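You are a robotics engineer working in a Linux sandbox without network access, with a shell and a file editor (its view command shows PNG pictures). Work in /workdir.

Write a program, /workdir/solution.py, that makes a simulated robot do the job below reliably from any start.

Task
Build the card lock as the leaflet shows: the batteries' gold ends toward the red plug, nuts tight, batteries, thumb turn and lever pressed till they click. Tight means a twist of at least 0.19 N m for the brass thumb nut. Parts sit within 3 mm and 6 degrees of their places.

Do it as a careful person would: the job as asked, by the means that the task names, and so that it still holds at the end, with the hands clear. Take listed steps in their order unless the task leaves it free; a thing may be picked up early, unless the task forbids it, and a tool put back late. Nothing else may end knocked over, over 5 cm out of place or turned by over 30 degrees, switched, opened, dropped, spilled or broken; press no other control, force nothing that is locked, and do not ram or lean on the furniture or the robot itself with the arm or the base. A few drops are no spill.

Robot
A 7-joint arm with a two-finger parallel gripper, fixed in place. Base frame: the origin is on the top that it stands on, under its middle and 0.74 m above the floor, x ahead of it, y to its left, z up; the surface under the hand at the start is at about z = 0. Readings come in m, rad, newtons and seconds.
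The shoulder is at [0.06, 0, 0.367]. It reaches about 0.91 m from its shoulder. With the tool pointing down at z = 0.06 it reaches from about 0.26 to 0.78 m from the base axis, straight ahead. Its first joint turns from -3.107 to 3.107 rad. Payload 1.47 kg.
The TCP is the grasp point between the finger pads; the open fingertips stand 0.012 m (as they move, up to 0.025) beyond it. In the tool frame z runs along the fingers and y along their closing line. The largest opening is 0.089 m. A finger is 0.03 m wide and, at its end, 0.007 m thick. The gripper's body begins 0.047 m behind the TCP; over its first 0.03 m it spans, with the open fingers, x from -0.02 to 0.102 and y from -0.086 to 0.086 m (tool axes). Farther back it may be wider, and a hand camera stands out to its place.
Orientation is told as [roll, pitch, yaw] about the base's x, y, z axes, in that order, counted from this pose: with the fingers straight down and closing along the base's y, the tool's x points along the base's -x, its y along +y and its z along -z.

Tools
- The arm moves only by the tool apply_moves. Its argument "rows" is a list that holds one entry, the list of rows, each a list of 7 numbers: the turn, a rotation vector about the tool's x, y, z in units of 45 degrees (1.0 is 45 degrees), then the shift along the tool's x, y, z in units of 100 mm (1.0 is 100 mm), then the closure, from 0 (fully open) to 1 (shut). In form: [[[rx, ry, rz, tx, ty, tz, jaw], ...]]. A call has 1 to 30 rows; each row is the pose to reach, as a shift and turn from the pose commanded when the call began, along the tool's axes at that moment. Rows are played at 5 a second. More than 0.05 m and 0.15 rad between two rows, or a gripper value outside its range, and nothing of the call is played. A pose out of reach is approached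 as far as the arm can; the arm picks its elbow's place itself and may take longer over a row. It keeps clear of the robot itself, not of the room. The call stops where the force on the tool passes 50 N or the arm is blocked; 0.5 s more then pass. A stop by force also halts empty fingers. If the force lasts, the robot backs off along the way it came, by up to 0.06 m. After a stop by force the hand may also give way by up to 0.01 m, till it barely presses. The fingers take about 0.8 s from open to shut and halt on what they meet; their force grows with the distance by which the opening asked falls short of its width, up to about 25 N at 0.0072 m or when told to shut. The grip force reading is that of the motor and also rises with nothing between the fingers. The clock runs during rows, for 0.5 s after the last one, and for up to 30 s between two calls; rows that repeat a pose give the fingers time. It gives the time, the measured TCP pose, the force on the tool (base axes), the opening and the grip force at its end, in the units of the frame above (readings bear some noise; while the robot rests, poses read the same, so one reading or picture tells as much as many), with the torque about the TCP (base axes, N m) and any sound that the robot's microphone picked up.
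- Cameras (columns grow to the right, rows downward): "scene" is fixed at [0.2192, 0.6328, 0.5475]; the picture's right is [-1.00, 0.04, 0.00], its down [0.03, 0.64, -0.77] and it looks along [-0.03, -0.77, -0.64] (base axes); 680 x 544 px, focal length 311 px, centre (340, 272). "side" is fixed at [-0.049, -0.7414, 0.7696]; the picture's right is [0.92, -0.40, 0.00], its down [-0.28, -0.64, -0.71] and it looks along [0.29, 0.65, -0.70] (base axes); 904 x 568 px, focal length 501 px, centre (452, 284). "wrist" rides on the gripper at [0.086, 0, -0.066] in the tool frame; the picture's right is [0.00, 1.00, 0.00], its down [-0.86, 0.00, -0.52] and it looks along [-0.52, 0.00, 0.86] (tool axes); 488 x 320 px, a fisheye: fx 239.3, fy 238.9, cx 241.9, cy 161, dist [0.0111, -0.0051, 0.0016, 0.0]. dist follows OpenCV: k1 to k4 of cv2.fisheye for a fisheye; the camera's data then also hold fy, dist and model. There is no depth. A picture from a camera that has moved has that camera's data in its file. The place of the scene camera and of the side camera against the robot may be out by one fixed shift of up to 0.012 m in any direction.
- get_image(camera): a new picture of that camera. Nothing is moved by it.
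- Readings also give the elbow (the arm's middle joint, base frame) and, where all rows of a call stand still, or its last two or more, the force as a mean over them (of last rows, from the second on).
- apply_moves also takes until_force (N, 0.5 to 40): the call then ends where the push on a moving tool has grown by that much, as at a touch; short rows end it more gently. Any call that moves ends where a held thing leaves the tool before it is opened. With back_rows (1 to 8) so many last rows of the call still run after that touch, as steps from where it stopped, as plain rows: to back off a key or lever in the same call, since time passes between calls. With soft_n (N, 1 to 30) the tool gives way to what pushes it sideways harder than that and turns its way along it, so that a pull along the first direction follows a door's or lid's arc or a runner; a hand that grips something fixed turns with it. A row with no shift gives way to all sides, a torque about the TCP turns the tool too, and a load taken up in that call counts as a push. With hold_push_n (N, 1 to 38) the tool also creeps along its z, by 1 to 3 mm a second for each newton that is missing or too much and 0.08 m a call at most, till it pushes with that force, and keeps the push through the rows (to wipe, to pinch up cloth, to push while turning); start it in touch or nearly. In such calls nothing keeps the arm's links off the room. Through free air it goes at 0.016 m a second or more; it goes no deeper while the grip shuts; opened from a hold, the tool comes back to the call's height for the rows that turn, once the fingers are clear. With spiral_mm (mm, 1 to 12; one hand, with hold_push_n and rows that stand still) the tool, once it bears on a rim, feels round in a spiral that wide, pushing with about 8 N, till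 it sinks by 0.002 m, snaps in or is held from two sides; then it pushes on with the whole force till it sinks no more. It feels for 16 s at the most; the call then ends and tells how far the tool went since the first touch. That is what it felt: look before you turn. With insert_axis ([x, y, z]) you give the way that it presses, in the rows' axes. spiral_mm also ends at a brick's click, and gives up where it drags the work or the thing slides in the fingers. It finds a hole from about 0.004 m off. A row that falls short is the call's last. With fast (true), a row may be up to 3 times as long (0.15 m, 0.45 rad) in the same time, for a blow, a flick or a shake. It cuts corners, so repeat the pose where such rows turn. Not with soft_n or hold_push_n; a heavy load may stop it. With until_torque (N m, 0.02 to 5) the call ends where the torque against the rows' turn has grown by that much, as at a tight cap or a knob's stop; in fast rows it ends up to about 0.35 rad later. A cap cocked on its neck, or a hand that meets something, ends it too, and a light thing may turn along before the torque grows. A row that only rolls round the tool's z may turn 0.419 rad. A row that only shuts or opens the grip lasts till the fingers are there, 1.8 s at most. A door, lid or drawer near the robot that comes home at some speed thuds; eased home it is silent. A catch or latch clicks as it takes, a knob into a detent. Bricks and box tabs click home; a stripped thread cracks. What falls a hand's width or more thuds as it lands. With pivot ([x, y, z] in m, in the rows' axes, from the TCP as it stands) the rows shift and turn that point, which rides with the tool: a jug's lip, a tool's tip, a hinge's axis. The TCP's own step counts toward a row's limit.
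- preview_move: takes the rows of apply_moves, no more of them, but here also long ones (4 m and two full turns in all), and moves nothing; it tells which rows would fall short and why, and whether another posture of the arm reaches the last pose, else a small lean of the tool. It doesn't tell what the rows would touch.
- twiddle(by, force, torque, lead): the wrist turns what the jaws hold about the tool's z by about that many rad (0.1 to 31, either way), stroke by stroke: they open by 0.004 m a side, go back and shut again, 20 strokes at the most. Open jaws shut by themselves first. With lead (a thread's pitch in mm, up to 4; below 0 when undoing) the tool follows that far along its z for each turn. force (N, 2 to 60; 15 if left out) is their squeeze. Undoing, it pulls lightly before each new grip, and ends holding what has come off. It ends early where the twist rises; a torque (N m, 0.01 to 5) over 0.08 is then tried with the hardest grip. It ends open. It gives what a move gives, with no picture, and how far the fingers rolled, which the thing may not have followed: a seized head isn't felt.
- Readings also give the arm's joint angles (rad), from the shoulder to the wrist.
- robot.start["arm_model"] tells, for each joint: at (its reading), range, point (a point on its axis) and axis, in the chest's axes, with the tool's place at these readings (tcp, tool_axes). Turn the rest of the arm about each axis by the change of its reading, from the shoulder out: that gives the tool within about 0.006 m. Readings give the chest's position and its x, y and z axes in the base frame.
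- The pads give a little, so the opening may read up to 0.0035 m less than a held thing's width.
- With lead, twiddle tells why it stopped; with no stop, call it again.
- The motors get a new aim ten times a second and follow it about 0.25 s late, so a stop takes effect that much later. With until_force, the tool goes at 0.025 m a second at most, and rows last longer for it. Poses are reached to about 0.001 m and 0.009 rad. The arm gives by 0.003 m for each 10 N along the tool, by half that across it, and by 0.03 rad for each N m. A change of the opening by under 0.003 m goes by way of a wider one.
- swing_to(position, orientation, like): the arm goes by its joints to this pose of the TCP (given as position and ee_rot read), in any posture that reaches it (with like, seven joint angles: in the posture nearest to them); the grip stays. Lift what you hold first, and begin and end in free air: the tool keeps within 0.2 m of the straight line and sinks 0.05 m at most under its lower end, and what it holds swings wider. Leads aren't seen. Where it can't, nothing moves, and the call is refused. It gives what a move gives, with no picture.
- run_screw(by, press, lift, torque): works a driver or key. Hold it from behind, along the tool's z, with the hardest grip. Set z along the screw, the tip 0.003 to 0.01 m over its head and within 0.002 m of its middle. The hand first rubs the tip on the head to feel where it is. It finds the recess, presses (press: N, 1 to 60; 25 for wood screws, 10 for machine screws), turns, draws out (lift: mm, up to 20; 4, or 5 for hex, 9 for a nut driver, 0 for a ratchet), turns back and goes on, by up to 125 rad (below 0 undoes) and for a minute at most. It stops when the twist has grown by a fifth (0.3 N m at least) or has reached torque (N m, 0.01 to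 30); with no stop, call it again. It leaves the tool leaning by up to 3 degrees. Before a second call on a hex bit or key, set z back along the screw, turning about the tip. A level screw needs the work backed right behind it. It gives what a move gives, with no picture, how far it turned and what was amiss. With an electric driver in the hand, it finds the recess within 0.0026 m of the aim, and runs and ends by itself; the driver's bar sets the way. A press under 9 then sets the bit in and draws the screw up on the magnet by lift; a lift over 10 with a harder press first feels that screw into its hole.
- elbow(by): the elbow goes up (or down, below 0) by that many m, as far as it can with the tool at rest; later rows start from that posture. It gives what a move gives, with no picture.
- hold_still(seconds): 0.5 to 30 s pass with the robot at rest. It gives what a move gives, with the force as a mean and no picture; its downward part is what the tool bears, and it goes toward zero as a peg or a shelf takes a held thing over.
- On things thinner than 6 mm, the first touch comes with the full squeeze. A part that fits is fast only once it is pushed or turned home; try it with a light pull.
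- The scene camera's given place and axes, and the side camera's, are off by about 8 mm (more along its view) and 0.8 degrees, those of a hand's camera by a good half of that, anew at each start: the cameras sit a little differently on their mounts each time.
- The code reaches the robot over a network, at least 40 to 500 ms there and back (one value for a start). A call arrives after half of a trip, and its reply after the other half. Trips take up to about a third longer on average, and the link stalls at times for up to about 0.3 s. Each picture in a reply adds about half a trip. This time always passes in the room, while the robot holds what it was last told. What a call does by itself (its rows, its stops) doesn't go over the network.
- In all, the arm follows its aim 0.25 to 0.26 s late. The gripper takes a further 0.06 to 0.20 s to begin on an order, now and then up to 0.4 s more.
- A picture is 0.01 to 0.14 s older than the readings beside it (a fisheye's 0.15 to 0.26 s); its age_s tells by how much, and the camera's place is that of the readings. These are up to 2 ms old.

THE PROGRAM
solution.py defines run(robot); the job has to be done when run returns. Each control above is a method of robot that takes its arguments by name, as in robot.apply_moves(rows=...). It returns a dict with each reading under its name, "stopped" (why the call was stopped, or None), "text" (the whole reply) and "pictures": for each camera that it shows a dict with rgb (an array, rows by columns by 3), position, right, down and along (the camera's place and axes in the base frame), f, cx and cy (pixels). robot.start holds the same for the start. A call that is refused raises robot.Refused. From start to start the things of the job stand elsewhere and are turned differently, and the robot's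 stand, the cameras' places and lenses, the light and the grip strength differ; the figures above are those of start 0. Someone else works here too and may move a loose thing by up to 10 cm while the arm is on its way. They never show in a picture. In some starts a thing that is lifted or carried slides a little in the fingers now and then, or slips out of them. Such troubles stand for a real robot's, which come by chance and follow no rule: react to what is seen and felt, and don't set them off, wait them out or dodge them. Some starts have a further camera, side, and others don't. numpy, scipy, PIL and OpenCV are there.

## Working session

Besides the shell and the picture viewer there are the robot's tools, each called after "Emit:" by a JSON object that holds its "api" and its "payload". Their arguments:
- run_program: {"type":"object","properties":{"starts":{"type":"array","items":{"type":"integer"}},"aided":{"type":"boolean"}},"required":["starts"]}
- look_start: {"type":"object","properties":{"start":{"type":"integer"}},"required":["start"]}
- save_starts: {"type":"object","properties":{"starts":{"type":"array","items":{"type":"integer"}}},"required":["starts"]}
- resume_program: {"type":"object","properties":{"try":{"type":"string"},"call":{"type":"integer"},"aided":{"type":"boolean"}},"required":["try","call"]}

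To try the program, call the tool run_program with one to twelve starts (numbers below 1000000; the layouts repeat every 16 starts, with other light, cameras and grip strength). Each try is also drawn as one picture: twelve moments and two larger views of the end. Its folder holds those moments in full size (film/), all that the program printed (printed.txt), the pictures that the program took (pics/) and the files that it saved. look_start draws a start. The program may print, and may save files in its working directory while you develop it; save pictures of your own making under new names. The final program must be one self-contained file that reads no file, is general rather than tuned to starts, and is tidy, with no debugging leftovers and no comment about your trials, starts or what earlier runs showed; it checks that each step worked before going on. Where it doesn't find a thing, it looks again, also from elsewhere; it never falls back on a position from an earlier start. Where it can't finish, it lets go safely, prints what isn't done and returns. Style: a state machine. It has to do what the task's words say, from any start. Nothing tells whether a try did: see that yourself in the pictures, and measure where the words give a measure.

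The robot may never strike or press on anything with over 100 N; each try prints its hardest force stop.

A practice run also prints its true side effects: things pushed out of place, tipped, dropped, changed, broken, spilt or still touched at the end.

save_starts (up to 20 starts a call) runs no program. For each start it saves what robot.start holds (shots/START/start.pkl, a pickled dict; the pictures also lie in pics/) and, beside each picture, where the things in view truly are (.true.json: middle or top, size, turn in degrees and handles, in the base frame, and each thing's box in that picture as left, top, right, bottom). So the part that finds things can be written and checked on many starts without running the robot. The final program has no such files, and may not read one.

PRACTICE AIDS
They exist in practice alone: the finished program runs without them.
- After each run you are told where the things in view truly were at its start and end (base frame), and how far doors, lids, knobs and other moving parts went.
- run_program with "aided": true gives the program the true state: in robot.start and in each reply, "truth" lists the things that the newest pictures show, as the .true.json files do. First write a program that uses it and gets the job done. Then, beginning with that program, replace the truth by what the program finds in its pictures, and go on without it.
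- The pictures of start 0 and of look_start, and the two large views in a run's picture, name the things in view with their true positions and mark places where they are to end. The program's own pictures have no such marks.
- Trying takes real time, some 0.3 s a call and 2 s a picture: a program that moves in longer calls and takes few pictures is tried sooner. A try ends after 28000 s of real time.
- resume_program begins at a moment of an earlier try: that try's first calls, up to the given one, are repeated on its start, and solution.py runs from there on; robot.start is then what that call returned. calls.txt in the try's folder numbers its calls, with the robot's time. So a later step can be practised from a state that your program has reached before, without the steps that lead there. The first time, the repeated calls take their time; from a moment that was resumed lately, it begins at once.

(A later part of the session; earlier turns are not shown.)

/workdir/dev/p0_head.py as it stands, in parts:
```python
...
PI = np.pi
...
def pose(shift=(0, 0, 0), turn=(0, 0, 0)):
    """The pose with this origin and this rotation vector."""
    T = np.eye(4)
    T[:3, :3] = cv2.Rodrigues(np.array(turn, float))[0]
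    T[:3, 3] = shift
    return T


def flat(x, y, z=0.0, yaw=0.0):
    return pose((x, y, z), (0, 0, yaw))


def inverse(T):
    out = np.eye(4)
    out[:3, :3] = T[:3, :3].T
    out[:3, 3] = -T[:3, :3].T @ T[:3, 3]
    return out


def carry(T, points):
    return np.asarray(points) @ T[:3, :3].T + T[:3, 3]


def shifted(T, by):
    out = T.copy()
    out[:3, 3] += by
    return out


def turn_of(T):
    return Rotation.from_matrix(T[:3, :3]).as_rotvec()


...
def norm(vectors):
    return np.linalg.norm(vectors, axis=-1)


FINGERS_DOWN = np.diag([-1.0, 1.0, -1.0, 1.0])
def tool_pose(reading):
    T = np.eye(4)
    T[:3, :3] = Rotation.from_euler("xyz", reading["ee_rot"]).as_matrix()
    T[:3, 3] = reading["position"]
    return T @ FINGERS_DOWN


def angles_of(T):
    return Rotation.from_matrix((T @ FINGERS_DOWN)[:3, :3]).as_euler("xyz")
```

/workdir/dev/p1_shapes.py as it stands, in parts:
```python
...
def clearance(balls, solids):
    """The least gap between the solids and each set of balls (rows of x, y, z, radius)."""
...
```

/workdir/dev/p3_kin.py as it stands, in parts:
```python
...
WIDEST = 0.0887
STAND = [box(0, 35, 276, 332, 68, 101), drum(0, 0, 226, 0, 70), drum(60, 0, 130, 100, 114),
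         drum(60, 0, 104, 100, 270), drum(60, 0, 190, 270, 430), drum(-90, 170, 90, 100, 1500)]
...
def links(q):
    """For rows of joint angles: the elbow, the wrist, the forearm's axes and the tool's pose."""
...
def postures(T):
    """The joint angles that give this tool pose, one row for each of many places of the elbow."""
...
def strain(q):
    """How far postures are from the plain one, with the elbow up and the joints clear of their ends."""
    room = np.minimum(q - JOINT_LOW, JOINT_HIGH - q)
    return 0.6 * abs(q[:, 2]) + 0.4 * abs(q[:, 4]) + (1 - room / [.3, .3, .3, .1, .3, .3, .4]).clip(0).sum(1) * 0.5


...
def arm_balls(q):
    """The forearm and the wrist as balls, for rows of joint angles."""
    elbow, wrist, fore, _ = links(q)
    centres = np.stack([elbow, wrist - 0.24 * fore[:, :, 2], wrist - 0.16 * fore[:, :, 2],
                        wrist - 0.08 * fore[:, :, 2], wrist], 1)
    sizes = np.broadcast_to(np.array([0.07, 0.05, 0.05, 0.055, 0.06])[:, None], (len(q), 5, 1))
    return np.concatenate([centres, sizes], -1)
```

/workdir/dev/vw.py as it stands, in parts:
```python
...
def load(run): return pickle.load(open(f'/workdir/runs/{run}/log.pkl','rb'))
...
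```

```bash
cd /workdir/dev && cat > p4_arm.py <<'EOF'


# ---------------------------------------------------------------- driving the arm

class Setback(Exception):
    """A move or a check didn't work out."""


class Arm:
    """The robot's controls in terms of poses. `aim` is the pose commanded, `at` the pose measured."""

    def __init__(self, robot):
        self.robot, self.jaw = robot, 0.0
        self.note(robot.start)
        self.aim = self.at.copy()

    def note(self, reply):
        self.at, self.q = tool_pose(reply), np.array(reply["joint angles"])
        self.width, self.force = reply["grip_width"], np.array(reply["ft_force"])
        self.stopped, self.text = reply["stopped"], reply["text"]

    def rows_to(self, T, step):
        way = inverse(self.aim) @ T
        turn, shift = turn_of(way), way[:3, 3]
        count = int(np.clip(np.ceil(max(norm(shift) / step, norm(turn) / 0.1)), 1, 27))
        return [[*(turn * k / count / (PI / 4)).tolist(), *(shift * k / count / 0.1).tolist(), self.jaw]
                for k in range(1, count + 1)]

    def move(self, T, step=0.015, rest=1, **options):
        """Goes straight to the pose; tells whether it got there without a stop."""
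        rows = self.rows_to(T, step)
        self.note(self.robot.apply_moves(rows=[rows + rows[-1:] * rest], **options))
        self.aim = self.at.copy() if self.stopped else T.copy()
        return not self.stopped

    def swing(self, q):
        T = links(q[None])[3][0]
        self.note(self.robot.swing_to(position=T[:3, 3].tolist(), orientation=angles_of(T).tolist(), like=q.tolist()))
        self.aim = self.at.copy() if self.stopped else T

    def open_to(self, width):
        self.jaw = float(np.clip(1 - width / WIDEST, 0, 1))
        self.move(self.aim, rest=2)
EOF
cat > e6.py <<'EOF'
np.set_printoptions(precision=2,suppress=True,linewidth=200)
def er(a,T):
    return (a.at[:3,3]-T[:3,3])*1e3, turn_of(a.at@inverse(T))*1e3
def best(T,flip):
    q=postures(T); s=strain(q)+(clearance(arm_balls(q),STAND)<0)*10+((abs(q[:,4])>2)!=flip)*5; return q[s.argmin()]
def run(robot):
    a=Arm(robot); a.open_to(0.03)
    a.swing(best(flat(0.36,0.05,0.25,PI)@FINGERS_DOWN,False))
    for r,yaw,flip in [(0.3,PI,False),(0.3,PI/2,False),(0.22,PI/2,False),(0.22,PI/2,True),(0.2,PI,True),(0.16,PI/2,True),(0.16,PI,True),(0.16,-PI/2,True),(0.135,PI,True),(0.12,PI,True)]:
        az=0.5
        T=flat(0.06+r*np.cos(az),r*np.sin(az),0.17,yaw+az)@FINGERS_DOWN
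        q=best(shifted(T,[0,0,-0.05]),flip); c=postures(T); q1=c[np.argmin(norm(c-q))]
        print('---',r,round(yaw,1),flip,q1,'->',q)
        try: a.swing(q1)
        except robot.Refused as e: print('refused',e); continue
        print(a.reply['time'] if 0 else '',a.q,*er(a,T),a.stopped)
        for k in range(5):
            T=shifted(T,[0,0,-0.02])
            a.move(T,step=0.005,rest=1); print(round(T[2,3],3),a.q,*er(a,T),a.force,a.stopped)
            if a.stopped: print(a.text); break
        T=shifted(T,[0,0,0.1]); a.move(T); print('up',a.q,*er(a,T),a.stopped)
    print(a.text)
EOF
cat p0_head.py p1_shapes.py p3_kin.py p4_arm.py e6.py > ../solution.py; python3 - <<'EOF'
import pickle,numpy as np
exec(open('/workdir/dev/p0_head.py').read())
U=pickle.load(open('/workdir/dev/layouts.pkl','rb'))
for L in (8,9):
    B=U[L][-1][1]; print([(n[:9],(carry(B,T[:3,3])[:2]*1e3).round().tolist()) for n,T in U[L][:-1]])
EOF
```

```text
[('square sp', [236.0, -510.0]), ('brass cam', [320.0, -563.0]), ('motor uni', [98.0, -387.0]), ('reader bo', [449.0, 47.0]), ('battery h', [253.0, 74.0]), ('lock cove', [385.0, -311.0]), ('blue batt', [438.0, 241.0]), ('blue batt', [355.0, -98.0]), ('blue batt', [130.0, 258.0]), ('blue batt', [343.0, 235.0]), ('brass thu', [354.0, 166.0]), ('brass thu', [225.0, -650.0]), ('thumb tur', [423.0, -551.0]), ('lever han', [407.0, -636.0]), ('leaflet', [589.0, -245.0])]
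[('square sp', [186.0, -410.0]), ('brass cam', [442.0, -449.0]), ('motor uni', [112.0, -643.0]), ('reader bo', [215.0, 331.0]), ('battery h', [179.0, 166.0]), ('lock cove', [358.0, -189.0]), ('blue batt', [394.0, 103.0]), ('blue batt', [385.0, 159.0]), ('blue batt', [326.0, 29.0]), ('blue batt', [308.0, 268.0]), ('brass thu', [476.0, 101.0]), ('brass thu', [342.0, -496.0]), ('thumb tur', [412.0, -511.0]), ('lever han', [107.0, -546.0]), ('leaflet', [530.0, -150.0])]
```

Emit:
{"api": "run_program", "payload": {"starts": [8]}}

```text
start 8: the program ran to its end; ended at 80 s after 42 calls; force stops 0; side effects: none; picture: runs/008_start8/film.png
truly, at the start (base frame, m): square spindle middle [0.236, -0.51, 0.027], turned -90.0 degrees; brass cam middle [0.32, -0.563, 0.006], turned -78.0 degrees; motor unit middle [0.098, -0.387, 0.009], turned 136.0 degrees; reader board middle [0.449, 0.047, 0.007], turned 145.0 degrees; battery holder middle [0.253, 0.074, 0.009], turned -72.0 degrees; lock cover middle [0.385, -0.311, 0.014], turned -85.0 degrees; blue battery middle [0.438, 0.241, 0.007], turned -74.0 degrees; blue battery middle [0.355, -0.098, 0.007], turned -86.0 degrees; blue battery middle [0.13, 0.258, 0.007], turned -13.0 degrees; blue battery middle [0.343, 0.235, 0.007], turned -180.0 degrees; brass thumb nut middle [0.354, 0.166, 0.007], turned -47.0 degrees; brass thumb nut middle [0.225, -0.65, 0.007], turned -106.0 degrees; thumb turn middle [0.423, -0.551, 0.014], turned 34.0 degrees; lever handle middle [0.407, -0.636, 0.02], turned 89.0 degrees; leaflet middle [0.589, -0.245, 0.133], turned -90.0 degrees
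truly, at the end (base frame, m): square spindle middle [0.236, -0.51, 0.027], turned -90.0 degrees; brass cam middle [0.32, -0.563, 0.006], turned -78.0 degrees; motor unit middle [0.098, -0.387, 0.009], turned 136.0 degrees; reader board middle [0.449, 0.047, 0.007], turned 145.0 degrees; battery holder middle [0.253, 0.074, 0.009], turned -72.0 degrees; lock cover middle [0.385, -0.311, 0.014], turned -85.0 degrees; blue battery middle [0.438, 0.241, 0.007], turned -74.0 degrees; blue battery middle [0.355, -0.098, 0.007], turned -86.0 degrees; blue battery middle [0.13, 0.258, 0.007], turned -13.0 degrees; blue battery middle [0.343, 0.235, 0.007], turned -180.0 degrees; brass thumb nut middle [0.354, 0.166, 0.007], turned -47.0 degrees; brass thumb nut middle [0.225, -0.65, 0.007], turned -106.0 degrees; thumb turn middle [0.423, -0.551, 0.014], turned 34.0 degrees; lever handle middle [0.407, -0.636, 0.02], turned 89.0 degrees
4] [ 0.43 -0.37 -0.  ] [ 4.47  0.16 -2.8 ] [-0.1 -0.4  0.6] None
0.11 [-0.54  0.34  1.27  2.69  2.35 -0.46 -0.62] [-0.27  0.43 -0.6 ] [ 4.47  0.16 -2.8 ] [ 0.5 -0.2 -0.3] None
0.09 [-0.35  0.36  1.1   2.72  2.22 -0.41 -0.47] [ 0.23  0.33 -0.2 ] [ 4.47  0.16 -2.8 ] [-0.3  0.   0.4] None
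0.07 [-0.15  0.37  0.92  2.75  2.06 -0.33 -0.28] [-0.67  0.73 -0.4 ] [ 4.47  0.16 -2.8 ] [ 0.5 -0.4  0.4] None
up [-1.09  0.34  1.8   2.63  2.59 -0.66 -0.9 ] [ 1.63 -0.97  0.4 ] [ 4.47  0.16 -2.8 ] None
--- 0.2 3.1 True [-1.15 -0.79  1.26  2.8  -2.15 -0.94  1.9 ] -> [-1.32 -0.63  1.51  2.84 -2.01 -0.71  1.8 ]
 [-1.14 -0.77  1.26  2.79 -2.16 -0.93  1.92] [0.18 0.01 0.1 ] [0.   0.   2.59] None
0.15 [-1.19 -0.72  1.34  2.81 -2.11 -0.85  1.87] [-0.62  0.51  0.7 ] [1.75 0.96 4.59] [ 0.2 -0.4 -1. ] None
0.13 [-1.28 -0.67  1.45  2.83 -2.04 -0.76  1.81] [ 0.18 -0.29 -0.  ] [1.75 0.96 4.59] [-0.3  0.1 -0.2] None
0.11 [-1.37 -0.62  1.57  2.85 -1.96 -0.68  1.74] [-0.72 -0.29  0.4 ] [0.   0.   4.59] [0.2 0.5 0.1] None
0.09 [-1.51 -0.58  1.71  2.87 -1.84 -0.59  1.62] [-0.32 -0.59 -0.4 ] [0.   0.   4.59] [0.  0.5 0.5] None
0.07 [-1.66 -0.56  1.87  2.9  -1.67 -0.54  1.45] [-0.12  0.21 -0.5 ] [0.   0.   4.59] [0.1 0.4 0.2] None
up [-1.13 -0.76  1.25  2.79 -2.17 -0.92  1.93] [0.08 0.91 1.  ] [0.   0.   4.59] None
--- 0.16 1.6 True [ 2.04 -0.84 -1.1   2.93  2.18 -0.95 -0.26] -> [ 2.19 -0.64 -1.32  2.99  2.   -0.7  -0.12]
refused it found no way there; nothing moved
--- 0.16 3.1 True [ 2.04 -0.84 -1.1   2.93  2.18 -0.95 -1.83] -> [ 2.19 -0.64 -1.32  2.99  2.   -0.7  -1.69]
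refused it found no way there; nothing moved
--- 0.16 -1.6 True [-1.04 -0.84  1.1   2.93 -2.18 -0.95  0.26] -> [-1.19 -0.64  1.32  2.99 -2.   -0.7   0.12]
refused it found no way there; nothing moved
--- 0.135 3.1 True [-0.78 -0.67  0.87  2.97 -2.4  -0.79  2.04] -> [-0.93 -0.4   1.06  3.01 -2.31 -0.48  1.97]
refused it found no way there; nothing moved
--- 0.12 3.1 True [ 1.41 -0.52 -0.6   2.97  2.67 -0.67 -2.39] -> [ 1.53 -0.26 -0.76  2.99  2.65 -0.38 -2.39]
refused it found no way there; nothing moved
time: 79.0
position: [0.2356, 0.0968, 0.171]
ee_rot: [0.0, 0.0, -2.637]
ft_force: [0.2, -0.3, 0.6]
wrist_torque: [0.01, 0.0, 0.0]
grip_width: 0.0297
grip_force: 0.1
joint angles: [-1.133, -0.757, 1.255, 2.789, -2.175, -0.918, 1.93]
elbow: [0.0234, 0.1904, 0.5929]
joints allow a turn about the tool's z of: [1.396, -6.109]
chest position: [-0.0001, 0.0001, 0.3669]
chest axes: [[1.0, 0.0, 0.0], [0.0, 1.0, 0.0], [0.0, 0.0, 1.0]]
```

```bash
cd /workdir; head -42 runs/008_start8/printed.txt; head -20 runs/008_start8/calls.txt | cut -c1-200
```

```text
--- 0.3 3.1 False [ 0.64 -0.27 -0.15  2.84 -0.07  0.57  0.05] -> [ 0.63 -0.06 -0.14  2.86 -0.02  0.35  0.02]
 [ 0.61 -0.26 -0.12  2.83 -0.06  0.58  0.04] [ 0.73 -0.03 -0.2 ] [-5.1   5.19 -2.4 ] None
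0.15 [ 0.61 -0.18 -0.12  2.85 -0.04  0.49  0.04] [-0.37 -0.53 -0.8 ] [-0.64  5.35 -2.41] [ 0.  -0.3 -0.8] None
0.13 [ 0.61 -0.1  -0.12  2.85 -0.03  0.4   0.02] [-0.17 -0.43 -0.5 ] [-0.64  5.35 -2.41] [-0.4 -0.1  0.7] None
0.11 [ 0.62 -0.01 -0.12  2.85 -0.    0.31  0.  ] [ 0.23 -0.03  0.4 ] [-0.64  5.35 -2.41] [ 0.1 -1.   0.1] None
0.09 [ 0.62  0.08 -0.11  2.84  0.05  0.22 -0.03] [ 0.33 -0.33 -0.8 ] [-0.64  5.35 -2.41] [-0.1 -0.7  0.3] None
0.07 [ 0.59  0.18 -0.07  2.83  0.1   0.13 -0.07] [ 0.13 -0.43 -1.2 ] [-0.64  5.35 -2.41] [0.  0.7 0.8] None
up [ 0.6  -0.27 -0.11  2.83 -0.05  0.58  0.04] [ 0.53 -0.33  1.4 ] [-0.96  1.76 -2.41] None
--- 0.3 1.6 False [ 0.37 -0.27  0.15  2.84  0.07  0.57  1.52] -> [ 0.37 -0.06  0.14  2.86  0.02  0.35  1.55]
 [ 0.35 -0.27  0.16  2.84  0.09  0.57  1.5 ] [ 0.23  0.27 -0.2 ] [ 4.95 -0.71  2.2 ] None
0.15 [ 0.35 -0.19  0.17  2.85  0.08  0.48  1.51] [-0.17  0.07 -0.  ] [3.99 1.05 5.2 ] [-0.5 -0.3  1.2] None
0.13 [ 0.34 -0.11  0.17  2.85  0.06  0.39  1.52] [-0.07  0.47  0.2 ] [3.99 1.05 6.2 ] [0.7 0.1 0.1] None
0.11 [ 0.33 -0.02  0.18  2.85  0.02  0.3   1.56] [0.63 0.07 0.4 ] [ 4.47  0.16 -2.8 ] [-1.2 -0.4  0. ] None
0.09 [ 0.33  0.08  0.16  2.85 -0.05  0.21  1.61] [ 0.53  0.87 -0.2 ] [ 4.47  0.16 -2.8 ] [ 0.2 -0.3 -0.6] None
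0.07 [ 0.36  0.18  0.11  2.84 -0.13  0.13  1.66] [-0.77 -0.43 -0.8 ] [ 3.51  1.91 -2.8 ] [ 0.4 -0.4 -0.2] None
up [ 0.34 -0.27  0.18  2.84  0.09  0.57  1.5 ] [-0.17 -0.63  0.8 ] [ 4.47  0.16 -2.8 ] None
--- 0.22 1.6 False [ 1.3  -0.99 -1.06  3.02 -0.99  1.06  2.25] -> [ 1.41 -0.7  -1.3   3.03 -1.18  0.74  2.32]
 [ 1.25 -0.93 -1.    3.03 -0.93  0.99  2.2 ] [-0.37  0.63 -0.2 ] [ 2.71 -0.79  2.2 ] None
0.15 [ 1.26 -0.82 -1.07  3.04 -1.    0.87  2.22] [ 0.23 -0.27  0.4 ] [ 0.96 -1.75  1.2 ] [ 0.  -0.2 -0.5] None
0.13 [ 1.33 -0.7  -1.18  3.04 -1.08  0.75  2.26] [ 0.93 -0.37  0.3 ] [ 0.96 -1.75  1.2 ] [-0.8  0.1  1.1] None
0.11 [ 1.42 -0.56 -1.3   3.03 -1.14  0.59  2.3 ] [0.83 0.33 1.  ] [ 0.96 -1.75  1.2 ] [ 0.   0.4 -0.6] None
0.09 [ 1.62 -0.38 -1.51  3.01 -1.21  0.4   2.36] [-0.07 -0.67 -0.  ] [ 0.96 -1.75  1.2 ] [ 0.2 -0.1  0.3] None
0.07 [ 2.06 -0.3  -1.96  2.96 -1.36  0.28  2.5 ] [1.03 0.03 0.2 ] [ 0.96 -1.75  1.2 ] [-0.7 -0.4  0.3] None
up [ 1.21 -0.9  -0.96  3.03 -0.9   0.96  2.17] [ 0.63 -0.97 -0.1 ] [ 0.96 -1.75  1.2 ] None
--- 0.22 1.6 True [-1.09  0.31  1.8   2.63  2.62 -0.65 -0.93] -> [-0.46  0.23  1.12  2.64  2.64 -0.44 -0.96]
 [-1.07  0.36  1.8   2.65  2.56 -0.67 -0.84] [-0.47  0.13  0.  ] [ 4.47  0.16 -2.8 ] None
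0.15 [-0.93  0.33  1.64  2.66  2.53 -0.59 -0.82] [-0.77 -0.37 -0.  ] [ 4.47  0.16 -2.8 ] [ 0.4 -0.3  0. ] None
0.13 [-0.73  0.33  1.45  2.67  2.46 -0.53 -0.74] [ 0.43 -0.37 -0.  ] [ 4.47  0.16 -2.8 ] [-0.1 -0.4  0.6] None
0.11 [-0.54  0.34  1.27  2.69  2.35 -0.46 -0.62] [-0.27  0.43 -0.6 ] [ 4.47  0.16 -2.8 ] [ 0.5 -0.2 -0.3] None
0.09 [-0.35  0.36  1.1   2.72  2.22 -0.41 -0.47] [ 0.23  0.33 -0.2 ] [ 4.47  0.16 -2.8 ] [-0.3  0.   0.4] None
0.07 [-0.15  0.37  0.92  2.75  2.06 -0.33 -0.28] [-0.67  0.73 -0.4 ] [ 4.47  0.16 -2.8 ] [ 0.5 -0.4  0.4] None
up [-1.09  0.34  1.8   2.63  2.59 -0.66 -0.9 ] [ 1.63 -0.97  0.4 ] [ 4.47  0.16 -2.8 ] None
--- 0.2 3.1 True [-1.15 -0.79  1.26  2.8  -2.15 -0.94  1.9 ] -> [-1.32 -0.63  1.51  2.84 -2.01 -0.71  1.8 ]
 [-1.14 -0.77  1.26  2.79 -2.16 -0.93  1.92] [0.18 0.01 0.1 ] [0.   0.   2.59] None
0.15 [-1.19 -0.72  1.34  2.81 -2.11 -0.85  1.87] [-0.62  0.51  0.7 ] [1.75 0.96 4.59] [ 0.2 -0.4 -1. ] None
0.13 [-1.28 -0.67  1.45  2.83 -2.04 -0.76  1.81] [ 0.18 -0.29 -0.  ] [1.75 0.96 4.59] [-0.3  0.1 -0.2] None
0.11 [-1.37 -0.62  1.57  2.85 -1.96 -0.68  1.74] [-0.72 -0.29  0.4 ] [0.   0.   4.59] [0.2 0.5 0.1] None
0.09 [-1.51 -0.58  1.71  2.87 -1.84 -0.59  1.62] [-0.32 -0.59 -0.4 ] [0.   0.   4.59] [0.  0.5 0.5] None
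0.07 [-1.66 -0.56  1.87  2.9  -1.67 -0.54  1.45] [-0.12  0.21 -0.5 ] [0.   0.   4.59] [0.1 0.4 0.2] None
up [-1.13 -0.76  1.25  2.79 -2.17 -0.92  1.93] [0.08 0.91 1.  ] [0.   0.   4.59] None
--- 0.16 1.6 True [ 2.04 -0.84 -1.1   2.93  2.18 -0.95 -0.26] -> [ 2.19 -0.64 -1.32  2.99  2.   -0.7  -0.12]
refused it found no way there; nothing moved
1 2.0 s apply_moves
2 5.2 s swing_to
3 6.5 s swing_to
4 8.4 s apply_moves
5 10.0 s apply_moves
6 11.8 s apply_moves
7 13.7 s apply_moves
8 15.5 s apply_moves
9 17.7 s apply_moves
10 20.2 s swing_to
11 22.0 s apply_moves
12 23.7 s apply_moves
13 25.5 s apply_moves
14 27.4 s apply_moves
15 29.2 s apply_moves
16 31.5 s apply_moves
17 33.6 s swing_to
18 35.5 s apply_moves
19 37.1 s apply_moves
20 38.9 s apply_moves
```

```bash
cd /workdir && cat dev/e3.py; cut -c1-330 runs/005_start0/printed.txt | head -60
```

```text
def run(robot):
    a=Arm(robot)
    def prev(ps):
        rows=[]
        for p,R in ps:
            d=a.R.T@(np.array(p)-a.p); w=Rot.from_matrix(a.R.T@R).as_rotvec()
            rows.append([float(x) for x in list(w/(np.pi/4))+list(d/0.1)+[0.5]])
        t=time.time()
        r=robot.preview_move(rows=[rows])
        return r,time.time()-t
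    r=robot.swing_to(position=[0.35,0,0.25],orientation=[0,0,np.pi],like=[0,0,0,2.4,0,1.0,0])
    print(r['text'])
    a.last=r;a.p=np.array(r['position']);a.R=rpy2R(r['ee_rot'])
    first=True
    for x,y in [(0.30,0),(0.26,0),(0.22,0),(0.19,0),(0.172,-0.006),(0.151,-0.058),(0.152,-0.114),(0.179,0.079),(-0.006,-0.169),(0.44,-0.645),(0.785,0.144)]:
        az=np.arctan2(y,x-0.06)
        for dy in [np.pi,np.pi*0.75,np.pi/2]:
            R=down(az+dy)
            r,t=prev([([x,y,0.25],R),([x,y,0.1],R),([x,y,0.014],R)])
            if first: print(r); first=False
            print(x,y,round(dy,2),round(t,1),r['text'][:400])
    a.pic('s','side')
time: 3.6
position: [0.3503, -0.0005, 0.2505]
ee_rot: [-0.002, 0.0, 3.142]
ft_force: [-0.7, 0.5, -0.4]
wrist_torque: [0.01, -0.01, 0.02]
grip_width: 0.0887
grip_force: 0.1
joint angles: [-0.002, -0.532, 0.0, 2.765, 0.002, 0.911, -0.003]
elbow: [-0.0458, 0.0011, 0.646]
chest position: [-0.0002, 0.0001, 0.3669]
chest axes: [[1.0, 0.0, 0.0], [0.0, 1.0, 0.0], [0.0, 0.0, 1.0]]
{'stopped': None, 'text': 'every row is in reach', 'every row is in reach': '', 'pictures': {}}
0.3 0 3.14 0.3 every row is in reach
0.3 0 2.36 0.3 every row is in reach
0.3 0 1.57 0.3 every row is in reach
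0.26 0 3.14 0.5 every row is in reach
0.26 0 2.36 0.5 every row is in reach
0.26 0 1.57 1.2 every row is in reach
0.22 0 3.14 0.4 would fall short: row 2, 3 (row 2: joint 2, 4 at its end (1 is at the shoulder); short by 0.067 m and 0.0 rad; another posture of the arm reaches the last pose)
0.22 0 2.36 0.4 would fall short: row 2, 3 (row 2: joint 2, 4 at its end (1 is at the shoulder); short by 0.067 m and 0.0 rad; another posture of the arm reaches the last pose)
0.22 0 1.57 0.5 would fall short: row 2, 3 (row 2: joint 2, 4 at its end (1 is at the shoulder); short by 0.066 m and 0.0 rad; no clear posture reaches the last pose from here; it does with the tool turned by [-0.192, 0.192, 0.0] rad about the base axes)
0.19 0 3.14 0.4 would fall short: row 2, 3 (row 2: the arm would meet the robot's body; short by 0.141 m and 0.0 rad; no clear posture reaches the last pose from here; it does with the tool turned by [-0.192, 0.192, 0.0] rad about the base axes)
0.19 0 2.36 0.4 would fall short: row 2, 3 (row 2: joint 2, 4 at its end (1 is at the shoulder); short by 0.111 m and 0.0 rad; no clear posture reaches the last pose from here; it does with the tool turned by [0.0, 0.262, 0.0] rad about the base axes)
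0.19 0 1.57 0.6 would fall short: row 1, 2, 3 (row 1: the arm would meet the robot's body; short by 0.021 m and 0.192 rad; no clear posture reaches the last pose from here; it does with the tool turned by [0.0, 0.524, 0.0] rad about the base axes)
0.172 -0.006 3.14 0.5 would fall short: row 1, 2, 3 (row 1: the arm would meet the robot's body; short by 0.016 m and 0.0 rad; no clear posture reaches the last pose from here; it does with the tool turned by [-0.349, 0.384, 0.0] rad about the base axes)
0.172 -0.006 2.36 0.5 would fall short: row 1, 2, 3 (row 1: the arm would meet the robot's body; short by 0.009 m and 0.035 rad; no clear posture reaches the last pose from here; it does with the tool turned by [0.035, 0.524, 0.0] rad about the base axes)
0.172 -0.006 1.57 0.7 would fall short: row 1, 2, 3 (row 1: the arm would meet the robot's body; short by 0.035 m and 0.314 rad; no clear posture reaches the last pose from here)
0.151 -0.058 3.14 0.5 would fall short: row 1, 2, 3 (row 1: the arm would meet the robot's body; short by 0.031 m and 0.087 rad; no clear posture reaches the last pose from here)
0.151 -0.058 2.36 0.5 would fall short: row 1, 2, 3 (row 1: the arm would meet the robot's body; short by 0.021 m and 0.14 rad; no clear posture reaches the last pose from here)
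0.151 -0.058 1.57 0.8 would fall short: row 1, 2, 3 (row 1: the arm would meet the robot's body; short by 0.054 m and 0.559 rad; no clear posture reaches the last pose from here)
0.152 -0.114 3.14 0.6 would fall short: row 2, 3 (row 2: joint 2, 4 at its end (1 is at the shoulder); short by 0.092 m and 0.0 rad; no clear posture reaches the last pose from here; it does with the tool turned by [0.401, 0.332, 0.0] rad about the base axes)
0.152 -0.114 2.36 0.6 would fall short: row 2, 3 (row 2: joint 2, 4 at its end (1 is at the shoulder); short by 0.09 m and 0.0 rad; no clear posture reaches the last pose from here)
0.152 -0.114 1.57 0.8 would fall short: row 2, 3 (row 2: the arm would meet the robot's body; short by 0.15 m and 0.0 rad; no clear posture reaches the last pose from here)
0.179 0.079 3.14 0.5 would fall short: row 2, 3 (row 2: joint 2, 4 at its end (1 is at the shoulder); short by 0.095 m and 0.0 rad; no clear posture reaches the last pose from here; it does with the tool turned by [-0.14, 0.209, 0.0] rad about the base axes)
0.179 0.079 2.36 0.5 would fall short: row 2, 3 (row 2: joint 2, 4 at its end (1 is at the shoulder); short by 0.095 m and 0.0 rad; no clear posture reaches the last pose from here; it does with the tool turned by [-0.14, 0.209, 0.0] rad about the base axes)
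0.179 0.079 1.57 1.2 would fall short: row 1, 2, 3 (row 1: the arm would meet the robot's body; short by 0.013 m and 0.07 rad; no clear posture reaches the last pose from here; it does with the tool turned by [0.105, 0.506, 0.0] rad about the base axes)
-0.006 -0.169 3.14 0.7 would fall short: row 1, 2, 3 (row 1: the arm would meet the robot's body; short by 0.178 m and 0.873 rad; no clear posture reaches the last pose from here; it does with the tool turned by [0.244, 0.105, 0.0] rad about the base axes)
-0.006 -0.169 2.36 0.6 would fall short: row 2, 3 (row 2: the arm would meet the robot's body; short by 0.111 m and 0.0 rad; no clear posture reaches the last pose from here)
-0.006 -0.169 1.57 0.7 would fall short: row 1, 2, 3 (row 1: the arm would meet the robot's body; short by 0.164 m and 1.152 rad; no clear posture reaches the last pose from here)
0.44 -0.645 3.14 1.0 would fall short: row 1, 2, 3 (row 1: the arm is stretched; short by 0.04 m and 0.052 rad; no clear posture reaches the last pose from here; it does with the tool turned by [-0.454, -0.262, 0.0] rad about the base axes)
0.44 -0.645 2.36 1.0 would fall short: row 1, 2, 3 (row 1: the arm is stretched; short by 0.04 m and 0.105 rad; no clear posture reaches the last pose from here; it does with the tool turned by [-0.454, -0.262, 0.0] rad about the base axes)
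0.44 -0.645 1.57 1.1 would fall short: row 1, 2, 3 (row 1: the arm is stretched; short by 0.042 m and 0.157 rad; no clear posture reaches the last pose from here; it does with the tool turned by [-0.454, -0.262, 0.0] rad about the base axes)
0.785 0.144 3.14 0.9 would fall short: row 1, 2, 3 (row 1: the arm is stretched; short by 0.027 m and 0.017 rad; no clear posture reaches the last pose from here; it does with the tool turned by [0.105, -0.506, 0.0] rad about the base axes)
0.785 0.144 2.36 0.8 would fall short: row 1, 2, 3 (row 1: the arm is stretched; short by 0.027 m and 0.035 rad; no clear posture reaches the last pose from here; it does with the tool turned by [0.105, -0.506, 0.0] rad about the base axes)
0.785 0.144 1.57 1.0 would fall short: row 1, 2, 3 (row 1: the arm is stretched; short by 0.027 m and 0.07 rad; no clear posture reaches the last pose from here; it does with the tool turned by [0.105, -0.506, 0.0] rad about the base axes)
```

View /workdir/runs/008_start8/film.png

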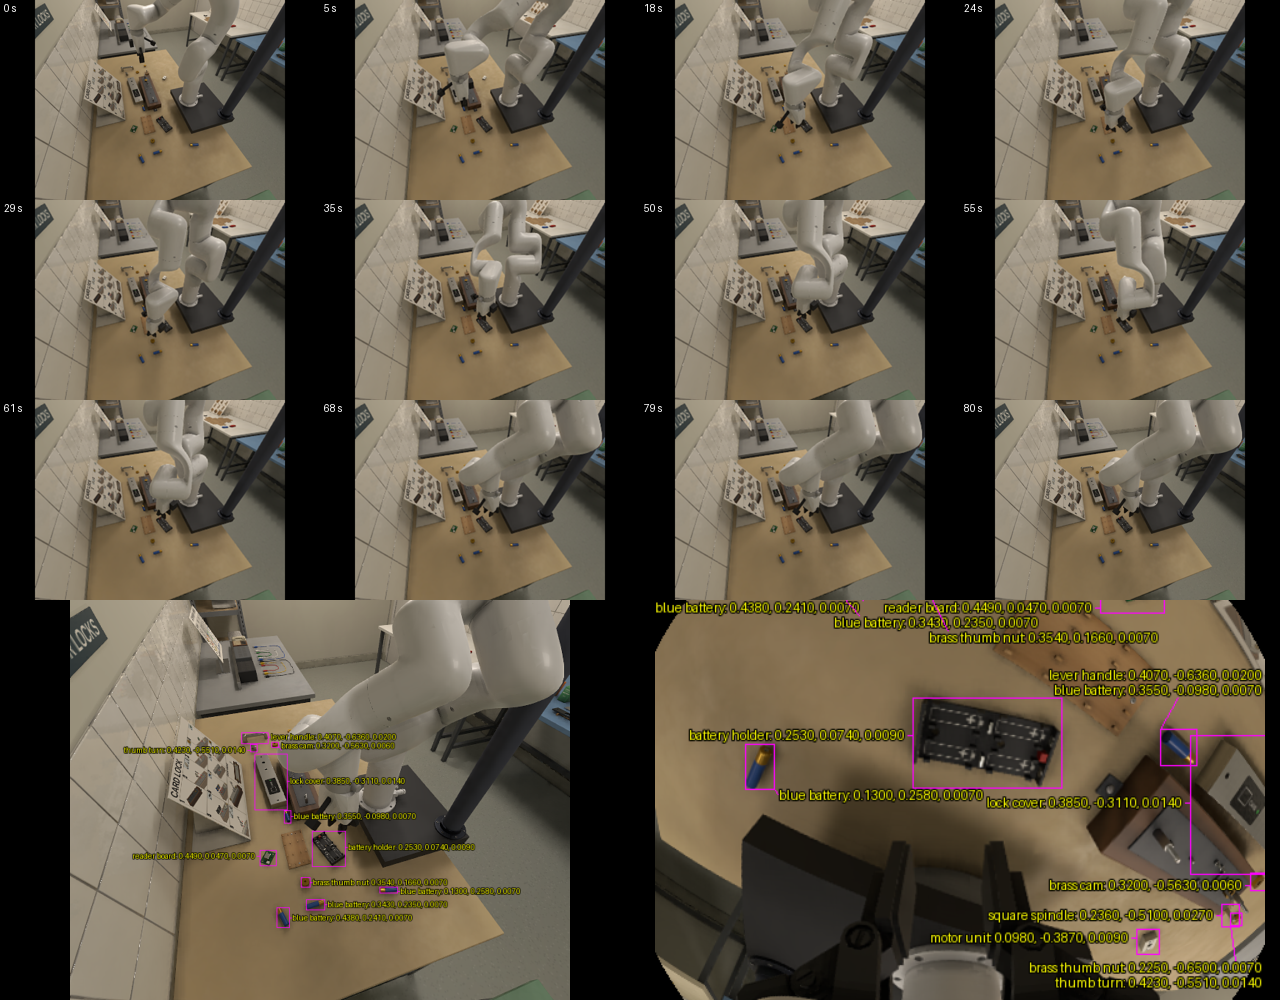

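```bash
cd /workdir/dev && cat > logw.py <<'EOF'


import pickle as _pickle, time as _time
np.set_printoptions(precision=2,suppress=True,linewidth=200)
class Logged:
    """dev only: records every call"""
    def __init__(s,robot):
        s._r=robot; s.start=robot.start; s.Refused=robot.Refused; s.tag=''; s.n=0
        s.f=open('calls.pkl','wb'); _pickle.dump(('start',{},dict(robot.start),'',0),s.f); s.truth=robot.start.get('truth')
    def __getattr__(s,name):
        fn=getattr(s._r,name)
        def call(**kw):
            t=_time.time()
            try: r=fn(**kw)
            except s._r.Refused as e:
                _pickle.dump((name,kw,str(e),s.tag,_time.time()-t),s.f); s.f.flush(); raise
            s.n+=1
            if r.get('truth') is not None and r.get('pictures'): s.truth=r['truth']
            _pickle.dump((name,kw,dict(r),s.tag,_time.time()-t),s.f); s.f.flush()
            return r
        return call
EOF
cat > e7.py <<'EOF'
def run(robot):
    robot=Logged(robot); a=Arm(robot); a.open_to(0.03); rng=np.random.default_rng(0)
    def best(T,mode):
        q=postures(T)
        if len(q)==0: return None
        az=np.arctan2(T[1,3],T[0,3]-0.06)
        s=abs(q[:,0]-az)+0.3*abs(q[:,2])+(clearance(arm_balls(q),STAND)<-0.01)*10+((abs(q[:,4])>2)!=mode)*5+rng.random(len(q))*0.4
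        return q[s.argmin()]
    home=best(flat(0.36,0.0,0.2,PI)@FINGERS_DOWN,False)
    a.swing(home)
    for k in range(70):
        az=rng.choice([0.0,0.1,-0.9,-1.4]); lean=rng.choice([0,0,0,0.25,0.5]); yaw=rng.choice([PI,PI,PI/2,-PI/2,2.3,-2.3]); z=rng.choice([0.045,0.07,0.1,0.13]); flip=bool(lean<0.2 or rng.random()<0.3)
        if az<-0.5: z=rng.choice([0.03,0.05,0.08]) if az<-1 else 0.12
        def P(r): return flat(0.06,0,0,az)@pose((r,0,z),(0,lean,0))@flat(0,0,0,yaw)@FINGERS_DOWN
        r0=0.2 if az>-0.5 else 0.21
        q=best(P(r0),flip); robot.tag=('swing',k)
        if q is None: continue
        try:
            if az<-0.5 or a.at[1,3]<-0.1:
                robot.tag='via'; c=postures(shifted(P(0.23),[0,0,0.15-z])); a.swing(c[norm(c-q).argmin()]); robot.tag=('swing',k)
            a.swing(q)
        except robot.Refused as e: print(k,'refused',az,lean,round(yaw,1),z,q); continue
        dq=abs(a.q-q).max(); robot.tag=('push',k)
        a.move(P(0.08),step=0.008)
        print(k,az,lean,round(yaw,1),z,'dq',round(dq,2),'r',round(norm(a.at[:2,3]-[0.06,0]),3),a.q,str(a.stopped)[:110])
        robot.tag='back'; a.move(P(r0+0.01)); a.move(shifted(a.aim,[0,0,max(0,0.13-z)]),rest=0)
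EOF
cat p0_head.py p1_shapes.py p3_kin.py p4_arm.py logw.py e7.py > ../solution.py
```

```text
(no output)
```

Emit:
{"api": "run_program", "payload": {"starts": [8], "aided": true}}

```text
start 8: the program ran to its end; ended at 826 s after 330 calls; force stops 6, the hardest at 56 N; side effects: none; picture: runs/009_start8/film.png
truly, at the start (base frame, m): square spindle middle [0.236, -0.51, 0.027], turned -90.0 degrees; brass cam middle [0.32, -0.563, 0.006], turned -78.0 degrees; motor unit middle [0.098, -0.387, 0.009], turned 136.0 degrees; reader board middle [0.449, 0.047, 0.007], turned 145.0 degrees; battery holder middle [0.253, 0.074, 0.009], turned -72.0 degrees; lock cover middle [0.385, -0.311, 0.014], turned -85.0 degrees; blue battery middle [0.438, 0.241, 0.007], turned -74.0 degrees; blue battery middle [0.355, -0.098, 0.007], turned -86.0 degrees; blue battery middle [0.13, 0.258, 0.007], turned -13.0 degrees; blue battery middle [0.343, 0.235, 0.007], turned -180.0 degrees; brass thumb nut middle [0.354, 0.166, 0.007], turned -47.0 degrees; brass thumb nut middle [0.225, -0.65, 0.007], turned -106.0 degrees; thumb turn middle [0.423, -0.551, 0.014], turned 34.0 degrees; lever handle middle [0.407, -0.636, 0.02], turned 89.0 degrees; leaflet middle [0.589, -0.245, 0.133], turned -90.0 degrees
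truly, at the end (base frame, m): square spindle middle [0.236, -0.51, 0.027], turned -90.0 degrees; brass cam middle [0.32, -0.563, 0.006], turned -78.0 degrees; motor unit middle [0.098, -0.387, 0.009], turned 136.0 degrees; reader board middle [0.495, 0.078, 0.007], turned 143.0 degrees; battery holder middle [0.261, 0.079, 0.009], turned -76.0 degrees; lock cover middle [0.385, -0.311, 0.014], turned -85.0 degrees; blue battery middle [0.438, 0.241, 0.007], turned -74.0 degrees; blue battery middle [0.355, -0.098, 0.007], turned -86.0 degrees; blue battery middle [0.13, 0.258, 0.007], turned -13.0 degrees; blue battery middle [0.343, 0.235, 0.007], turned -180.0 degrees; brass thumb nut middle [0.354, 0.166, 0.007], turned -47.0 degrees; brass thumb nut middle [0.225, -0.65, 0.007], turned -106.0 degrees; thumb turn middle [0.423, -0.551, 0.014], turned 34.0 degrees; lever handle middle [0.407, -0.636, 0.02], turned 89.0 degrees; leaflet middle [0.589, -0.245, 0.133], turned -90.0 degrees
.0 3.1 0.1 dq 0.22 r 0.135 [ 0.87  0.01 -0.91  2.89 -3.08 -0.25  3.04] None
43 -1.4 0.25 3.1 0.05 dq 0.05 r 0.148 [-1.38  0.09 -0.01  3.11  0.03  0.19 -0.02] None
44 -1.4 0.0 3.1 0.03 dq 0.11 r 0.162 [-1.71  0.37  0.05  2.8  -2.59  0.03  2.33] None
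45 -0.9 0.0 -1.6 0.12 dq 0.06 r 0.172 [-1.82  0.02  0.96  2.77  3.08 -0.37  1.66] None
46 -0.9 0.0 3.1 0.12 dq 0.03 r 0.176 [-1.72  0.03  0.85  2.76  3.08 -0.36 -3.05] None
47 0.0 0.0 -1.6 0.13 dq 0.06 r 0.159 [-2.02  0.16  2.17  2.83  2.82 -0.41  2.02] None
48 -1.4 0.0 3.1 0.03 dq 0.2 r 0.162 [-1.15  0.37 -0.03  2.79  2.68  0.02 -2.46] None
49 -0.9 0.0 3.1 0.12 dq 0.07 r 0.171 [ 0.21  0.02 -1.14  2.77 -3.08 -0.36  3.06] None
50 0.1 0.5 -2.3 0.07 dq 0.01 r 0.111 [ 0.17  0.02 -0.07  3.04  0.    0.58 -0.84] None
51 0.1 0.25 3.1 0.13 dq 0.0 r 0.116 [ 0.85 -1.38 -1.36  3.16 -1.19  1.55  0.75] None
52 0.0 0.0 -2.3 0.045 dq 0.01 r 0.132 [ 0.17  0.28 -0.02  2.88  2.88  0.01  2.72] None
53 0.1 0.0 -1.6 0.045 dq 0.22 r 0.146 [-0.12  0.28  0.01  2.85 -2.75 -0.    0.96] None
54 0.0 0.5 1.6 0.045 dq 3.31 r 0.322 [-0.15  0.4   0.07  2.73 -0.31 -0.    1.13] stopped in row 8: the force on the tool passed its limit at 50 N (the readings are from after the stop); the c
55 0.0 0.25 3.1 0.13 dq 0.01 r 0.116 [ 0.74 -1.35 -1.35  3.16 -1.18  1.53  0.74] None
56 0.0 0.5 -1.6 0.13 dq 0.02 r 0.118 [ 0.29 -0.34 -0.35  3.03 -0.14  0.94 -1.46] None
57 -1.4 0.0 1.6 0.05 dq 0.01 r 0.2 [-1.36  0.34 -0.16  2.67 -2.78 -0.14 -2.03] None
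58 -0.9 0.0 3.1 0.12 dq 0.06 r 0.169 [ 0.1   0.02 -1.03  2.78 -3.08 -0.36  3.05] None
59 0.1 0.0 2.3 0.1 dq 0.01 r 0.135 [ 0.67  0.02 -0.61  2.89 -3.08 -0.24 -2.4 ] None
60 -0.9 0.0 3.1 0.12 dq 0.08 r 0.168 [ 0.23  0.02 -1.16  2.78 -3.08 -0.36  3.05] None
61 0.1 0.5 -1.6 0.07 dq 0.01 r 0.121 [ 0.02  0.04  0.08  3.01 -0.01  0.59 -1.57] None
62 -1.4 0.0 1.6 0.03 dq 0.1 r 0.2 [-1.36  0.43  0.06  2.64  2.86 -0.07 -1.2 ] None
63 -0.9 0.25 -1.6 0.12 dq 0.01 r 0.173 [-0.84 -0.34 -0.09  3.07 -0.05  0.66 -1.54] None
64 -0.9 0.0 3.1 0.12 dq 0.03 r 0.172 [-1.79  0.02  0.93  2.77  3.08 -0.36 -3.05] None
65 -1.4 0.5 -2.3 0.05 dq 0.02 r 0.159 [-1.24  0.23 -0.13  2.86  0.07  0.56 -0.89] None
66 0.1 0.0 -2.3 0.07 dq 0.11 r 0.129 [ 0.01  0.13  0.24  2.92  2.85 -0.1   2.73] None
67 0.1 0.5 3.1 0.13 dq 0.27 r 0.106 [ 0.16 -0.38 -0.07  3.08 -0.03  0.95  0.03] None
68 0.1 0.5 -1.6 0.1 dq 0.03 r 0.114 [-0.06 -0.17  0.18  3.05  0.05  0.76 -1.61] None
69 0.0 0.0 -2.3 0.07 dq 0.19 r 0.129 [-0.01  0.14  0.05  2.9   3.07 -0.1   2.42] None
```

```bash
cd /workdir/dev; cat > ld.py <<'EOF'
import pickle,glob
def calls(run):
    f=open(glob.glob(f'/workdir/runs/{run}*/calls.pkl')[0] if not run.startswith('/') else run+'/calls.pkl','rb'); out=[]
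    while True:
        try: out.append(pickle.load(f))
        except Exception: return out
EOF
cut -c1-150 ../runs/009_start8/printed.txt | head -44; python3 - <<'EOF'
from ld import *
C=calls('009')
import collections
t=collections.defaultdict(list)
for c in C: t[c[0]].append(c[4])
print({k:(len(v),round(sum(v)/len(v),2)) for k,v in t.items()})
p=[c for c in C if c[3] and c[3][0]=='push']
print(p[0][2]['text']); print(p[0][2].keys())
for c in C:
    if isinstance(c[2],dict) and c[2]['stopped']: print(c[0],c[3],c[2]['position'],c[2]['ft_force'],c[2]['stopped'][:300])
EOF
```

```text
0 -1.4 0.0 -1.6 0.05 dq 0.05 r 0.199 [-1.42  0.35  0.13  2.66  2.84 -0.14  1.96] None
1 0.0 0.0 -2.3 0.13 dq 0.0 r 0.116 [ 2.17  0.33 -2.45  3.01 -2.64 -0.44  1.52] None
2 0.1 0.25 3.1 0.07 dq 0.51 r 0.11 [ 0.66  0.39 -0.76  2.81 -2.5  -0.37  2.31] None
3 -1.4 0.0 1.6 0.08 dq 2.1 r 0.355 [-0.04  0.42 -0.85  2.94 -0.18 -0.52  1.64] stopped in row 4: the force on the tool passed its limit at 50 N (the r
4 0.0 0.0 3.1 0.1 dq 0.09 r 0.142 [-0.57  0.02  0.61  2.87  3.08 -0.25 -3.05] None
5 0.0 0.0 2.3 0.13 dq 0.03 r 0.168 [-1.91  0.12  2.02  2.8   2.88 -0.41 -1.94] None
6 0.1 0.0 3.1 0.13 dq 0.56 r 0.16 [-1.94  0.14  2.16  2.83  2.86 -0.41 -2.76] None
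7 -0.9 0.5 2.3 0.12 dq 0.1 r 0.17 [-0.   -0.15 -0.94  2.86 -0.17  0.88  0.97] None
8 0.1 0.0 1.6 0.1 dq 0.08 r 0.15 [-0.48  0.04  0.62  2.85  3.05 -0.26 -1.44] None
9 -0.9 0.0 3.1 0.12 dq 0.02 r 0.173 [-1.83  0.02  0.95  2.77  3.08 -0.36 -3.05] None
10 0.0 0.5 2.3 0.045 dq 0.07 r 0.102 [-0.31  0.68  0.4   2.55  2.7  -0.51 -1.78] None
11 -1.4 0.0 1.6 0.08 dq 0.03 r 0.169 [-1.22  0.17 -0.26  2.78 -2.94 -0.2  -1.85] None
12 -1.4 0.0 3.1 0.08 dq 0.09 r 0.152 [-1.6   0.14  0.33  2.84  2.88 -0.18 -2.77] None
13 -0.9 0.25 3.1 0.12 dq 0.03 r 0.171 [-0.93 -0.34  0.04  3.07  0.02  0.67 -0.02] None
14 -0.9 0.0 3.1 0.12 dq 0.02 r 0.172 [-1.77  0.02  0.9   2.77  3.08 -0.36 -3.05] None
15 0.1 0.0 2.3 0.07 dq 0.16 r 0.129 [ 0.01  0.13  0.3   2.93  2.74 -0.1  -1.69] None
16 0.1 0.25 2.3 0.13 dq 0.02 r 0.113 [-0.49  0.09  0.63  2.77  3.06 -0.55 -2.19] None
17 -1.4 0.25 1.6 0.05 dq 0.02 r 0.181 [-1.41  0.13  0.01  3.01  0.    0.26  1.57] None
18 0.1 0.0 1.6 0.07 dq 0.01 r 0.148 [ 0.2   0.17 -0.25  2.85 -2.82 -0.13 -2.04] None
19 -0.9 0.0 3.1 0.12 dq 0.07 r 0.17 [ 0.17  0.02 -1.11  2.77 -3.08 -0.37  3.05] None
20 -0.9 0.0 3.1 0.12 dq 0.02 r 0.173 [-1.93  0.02  1.05  2.77  3.08 -0.36 -3.06] None
21 -0.9 0.0 3.1 0.12 dq 0.07 r 0.169 [ 0.23  0.02 -1.16  2.78 -3.08 -0.37  3.06] None
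22 0.1 0.0 3.1 0.13 dq 0.07 r 0.128 [ 2.21  0.29 -2.36  2.96 -2.65 -0.44  2.42] None
23 0.0 0.5 3.1 0.045 dq 0.02 r 0.093 [-0.06  0.17  0.05  3.07 -0.04  0.41  0.03] None
24 0.1 0.0 3.1 0.1 dq 0.36 r 0.13 [ 1.43  0.02 -1.35  2.9  -3.08 -0.25  3.07] None
25 0.1 0.0 2.3 0.13 dq 0.04 r 0.157 [-1.95  0.15  2.19  2.84  2.83 -0.41 -1.86] None
26 -0.9 0.25 2.3 0.12 dq 0.02 r 0.168 [-0.95 -0.36  0.07  3.08  0.04  0.67  0.81] None
27 0.1 0.0 1.6 0.07 dq 0.16 r 0.148 [-0.02  0.16  0.28  2.86  2.79 -0.13 -1.06] None
28 0.0 0.0 -1.6 0.07 dq 0.2 r 0.148 [-0.04  0.17  0.07  2.84  3.07 -0.13  1.68] None
29 0.0 0.5 -2.3 0.07 dq 0.02 r 0.11 [ 0.04  0.02 -0.04  3.05  0.    0.58 -0.84] None
30 -0.9 0.5 -2.3 0.12 dq 0.16 r 0.161 [-0.43 -0.13 -0.48  2.89 -0.08  0.87 -0.77] None
31 0.1 0.0 -2.3 0.07 dq 0.07 r 0.129 [ 0.07  0.13  0.17  2.91  2.9  -0.1   2.67] None
32 0.1 0.25 3.1 0.07 dq 0.04 r 0.111 [ 1.05 -0.54 -1.56  3.16 -1.26  0.7   0.72] None
33 -0.9 0.0 -1.6 0.12 dq 0.05 r 0.171 [-1.84  0.02  0.97  2.77  3.08 -0.36  1.66] None
34 0.0 0.25 3.1 0.07 dq 0.02 r 0.111 [ 0.96 -0.52 -1.57  3.16 -1.25  0.68  0.71] None
35 -0.9 0.5 3.1 0.12 dq 0.33 r 0.172 [-1.31 -0.09  0.42  2.86  0.05  0.87 -0.04] None
36 0.0 0.5 3.1 0.13 dq 0.03 r 0.106 [-0.24 -0.39  0.3   3.07  0.14  0.95 -0.1 ] None
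37 0.0 0.0 1.6 0.1 dq 0.01 r 0.15 [ 0.41  0.04 -0.44  2.85 -3.07 -0.26 -1.67] None
38 0.1 0.0 3.1 0.045 dq 0.26 r 0.14 [ 0.38  0.27 -0.04  2.88  2.71  0.01 -2.47] None
39 0.1 0.0 3.1 0.045 dq 0.18 r 0.14 [ 0.37  0.27 -0.02  2.88  2.67  0.01 -2.42] None
40 -0.9 0.25 3.1 0.12 dq 0.01 r 0.171 [-0.95 -0.35  0.06  3.08  0.04  0.66 -0.03] None
41 -0.9 0.5 3.1 0.12 dq 0.26 r 0.17 [-0.26  0.6  -0.77  2.4  -2.69 -0.87  2.6 ] None
42 0.0 0.0 3.1 0.1 dq 0.22 r 0.135 [ 0.87  0.01 -0.91  2.89 -3.08 -0.25  3.04] None
43 -1.4 0.25 3.1 0.05 dq 0.05 r 0.148 [-1.38  0.09 -0.01  3.11  0.03  0.19 -0.02] None
{'start': (1, 0.0), 'apply_moves': (211, 1.61), 'swing_to': (119, 2.51)}
time: 12.4
position: [0.0941, -0.1965, 0.0494]
ee_rot: [0.002, 0.002, -2.967]
ft_force: [-0.4, -0.1, 0.7]
wrist_torque: [-0.03, 0.01, 0.0]
grip_width: 0.0297
grip_force: 0.0
joint angles: [-1.424, 0.346, 0.127, 2.663, 2.841, -0.14, 1.96]
elbow: [0.0875, -0.1478, 0.6294]
out of reach, approached as far as the arm can: row 2 (row 2: the arm would meet the robot's body; short by 0.006 m and 0.0 rad)
joints allow a turn about the tool's z of: [1.396, -6.283]
chest position: [-0.0001, 0.0001, 0.3669]
chest axes: [[1.0, 0.0, 0.0], [0.0, 1.0, 0.0], [0.0, 0.0, 1.0]]
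dict_keys(['stopped', 'text', 'time', 'position', 'ee_rot', 'ft_force', 'wrist_torque', 'grip_width', 'grip_force', 'joint angles', 'elbow', 'out of reach, approached as far as the arm can', "joints allow a turn about the tool's z of", 'chest position', 'chest axes', 'truth', 'pictures'])
swing_to via [0.2905, -0.2815, 0.0979] [-0.2, 0.4, -0.7] the force on the tool passed its limit at 54 N (the readings are from after the stop); the commanded pose is now the measured one
swing_to ('swing', 3) [0.2532, -0.3009, 0.0949] [1.2, 0.3, -0.2] the force on the tool passed its limit at 56 N (the readings are from after the stop); the commanded pose is now the measured one
apply_moves ('push', 3) [0.2538, -0.2971, 0.0963] [0.5, -0.1, 0.5] stopped in row 4: the force on the tool passed its limit at 50 N (the readings are from after the stop); the commanded pose is now the measured one
swing_to ('swing', 54) [0.4375, 0.0015, 0.0238] [-0.9, -0.4, 4.1] the force on the tool passed its limit at 50 N (the readings are from after the stop); the commanded pose is now the measured one
apply_moves ('push', 54) [0.3823, 0.0037, 0.0293] [2.7, 2.4, 2.6] stopped in row 8: the force on the tool passed its limit at 50 N (the readings are from after the stop); the commanded pose is now the measured one
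apply_moves back [0.3611, 0.0017, 0.0348] [0.8, -0.2, 0.0] stopped in row 4: the force on the tool passed its limit at 50 N (the readings are from after the stop); the commanded pose is now the measured one
```

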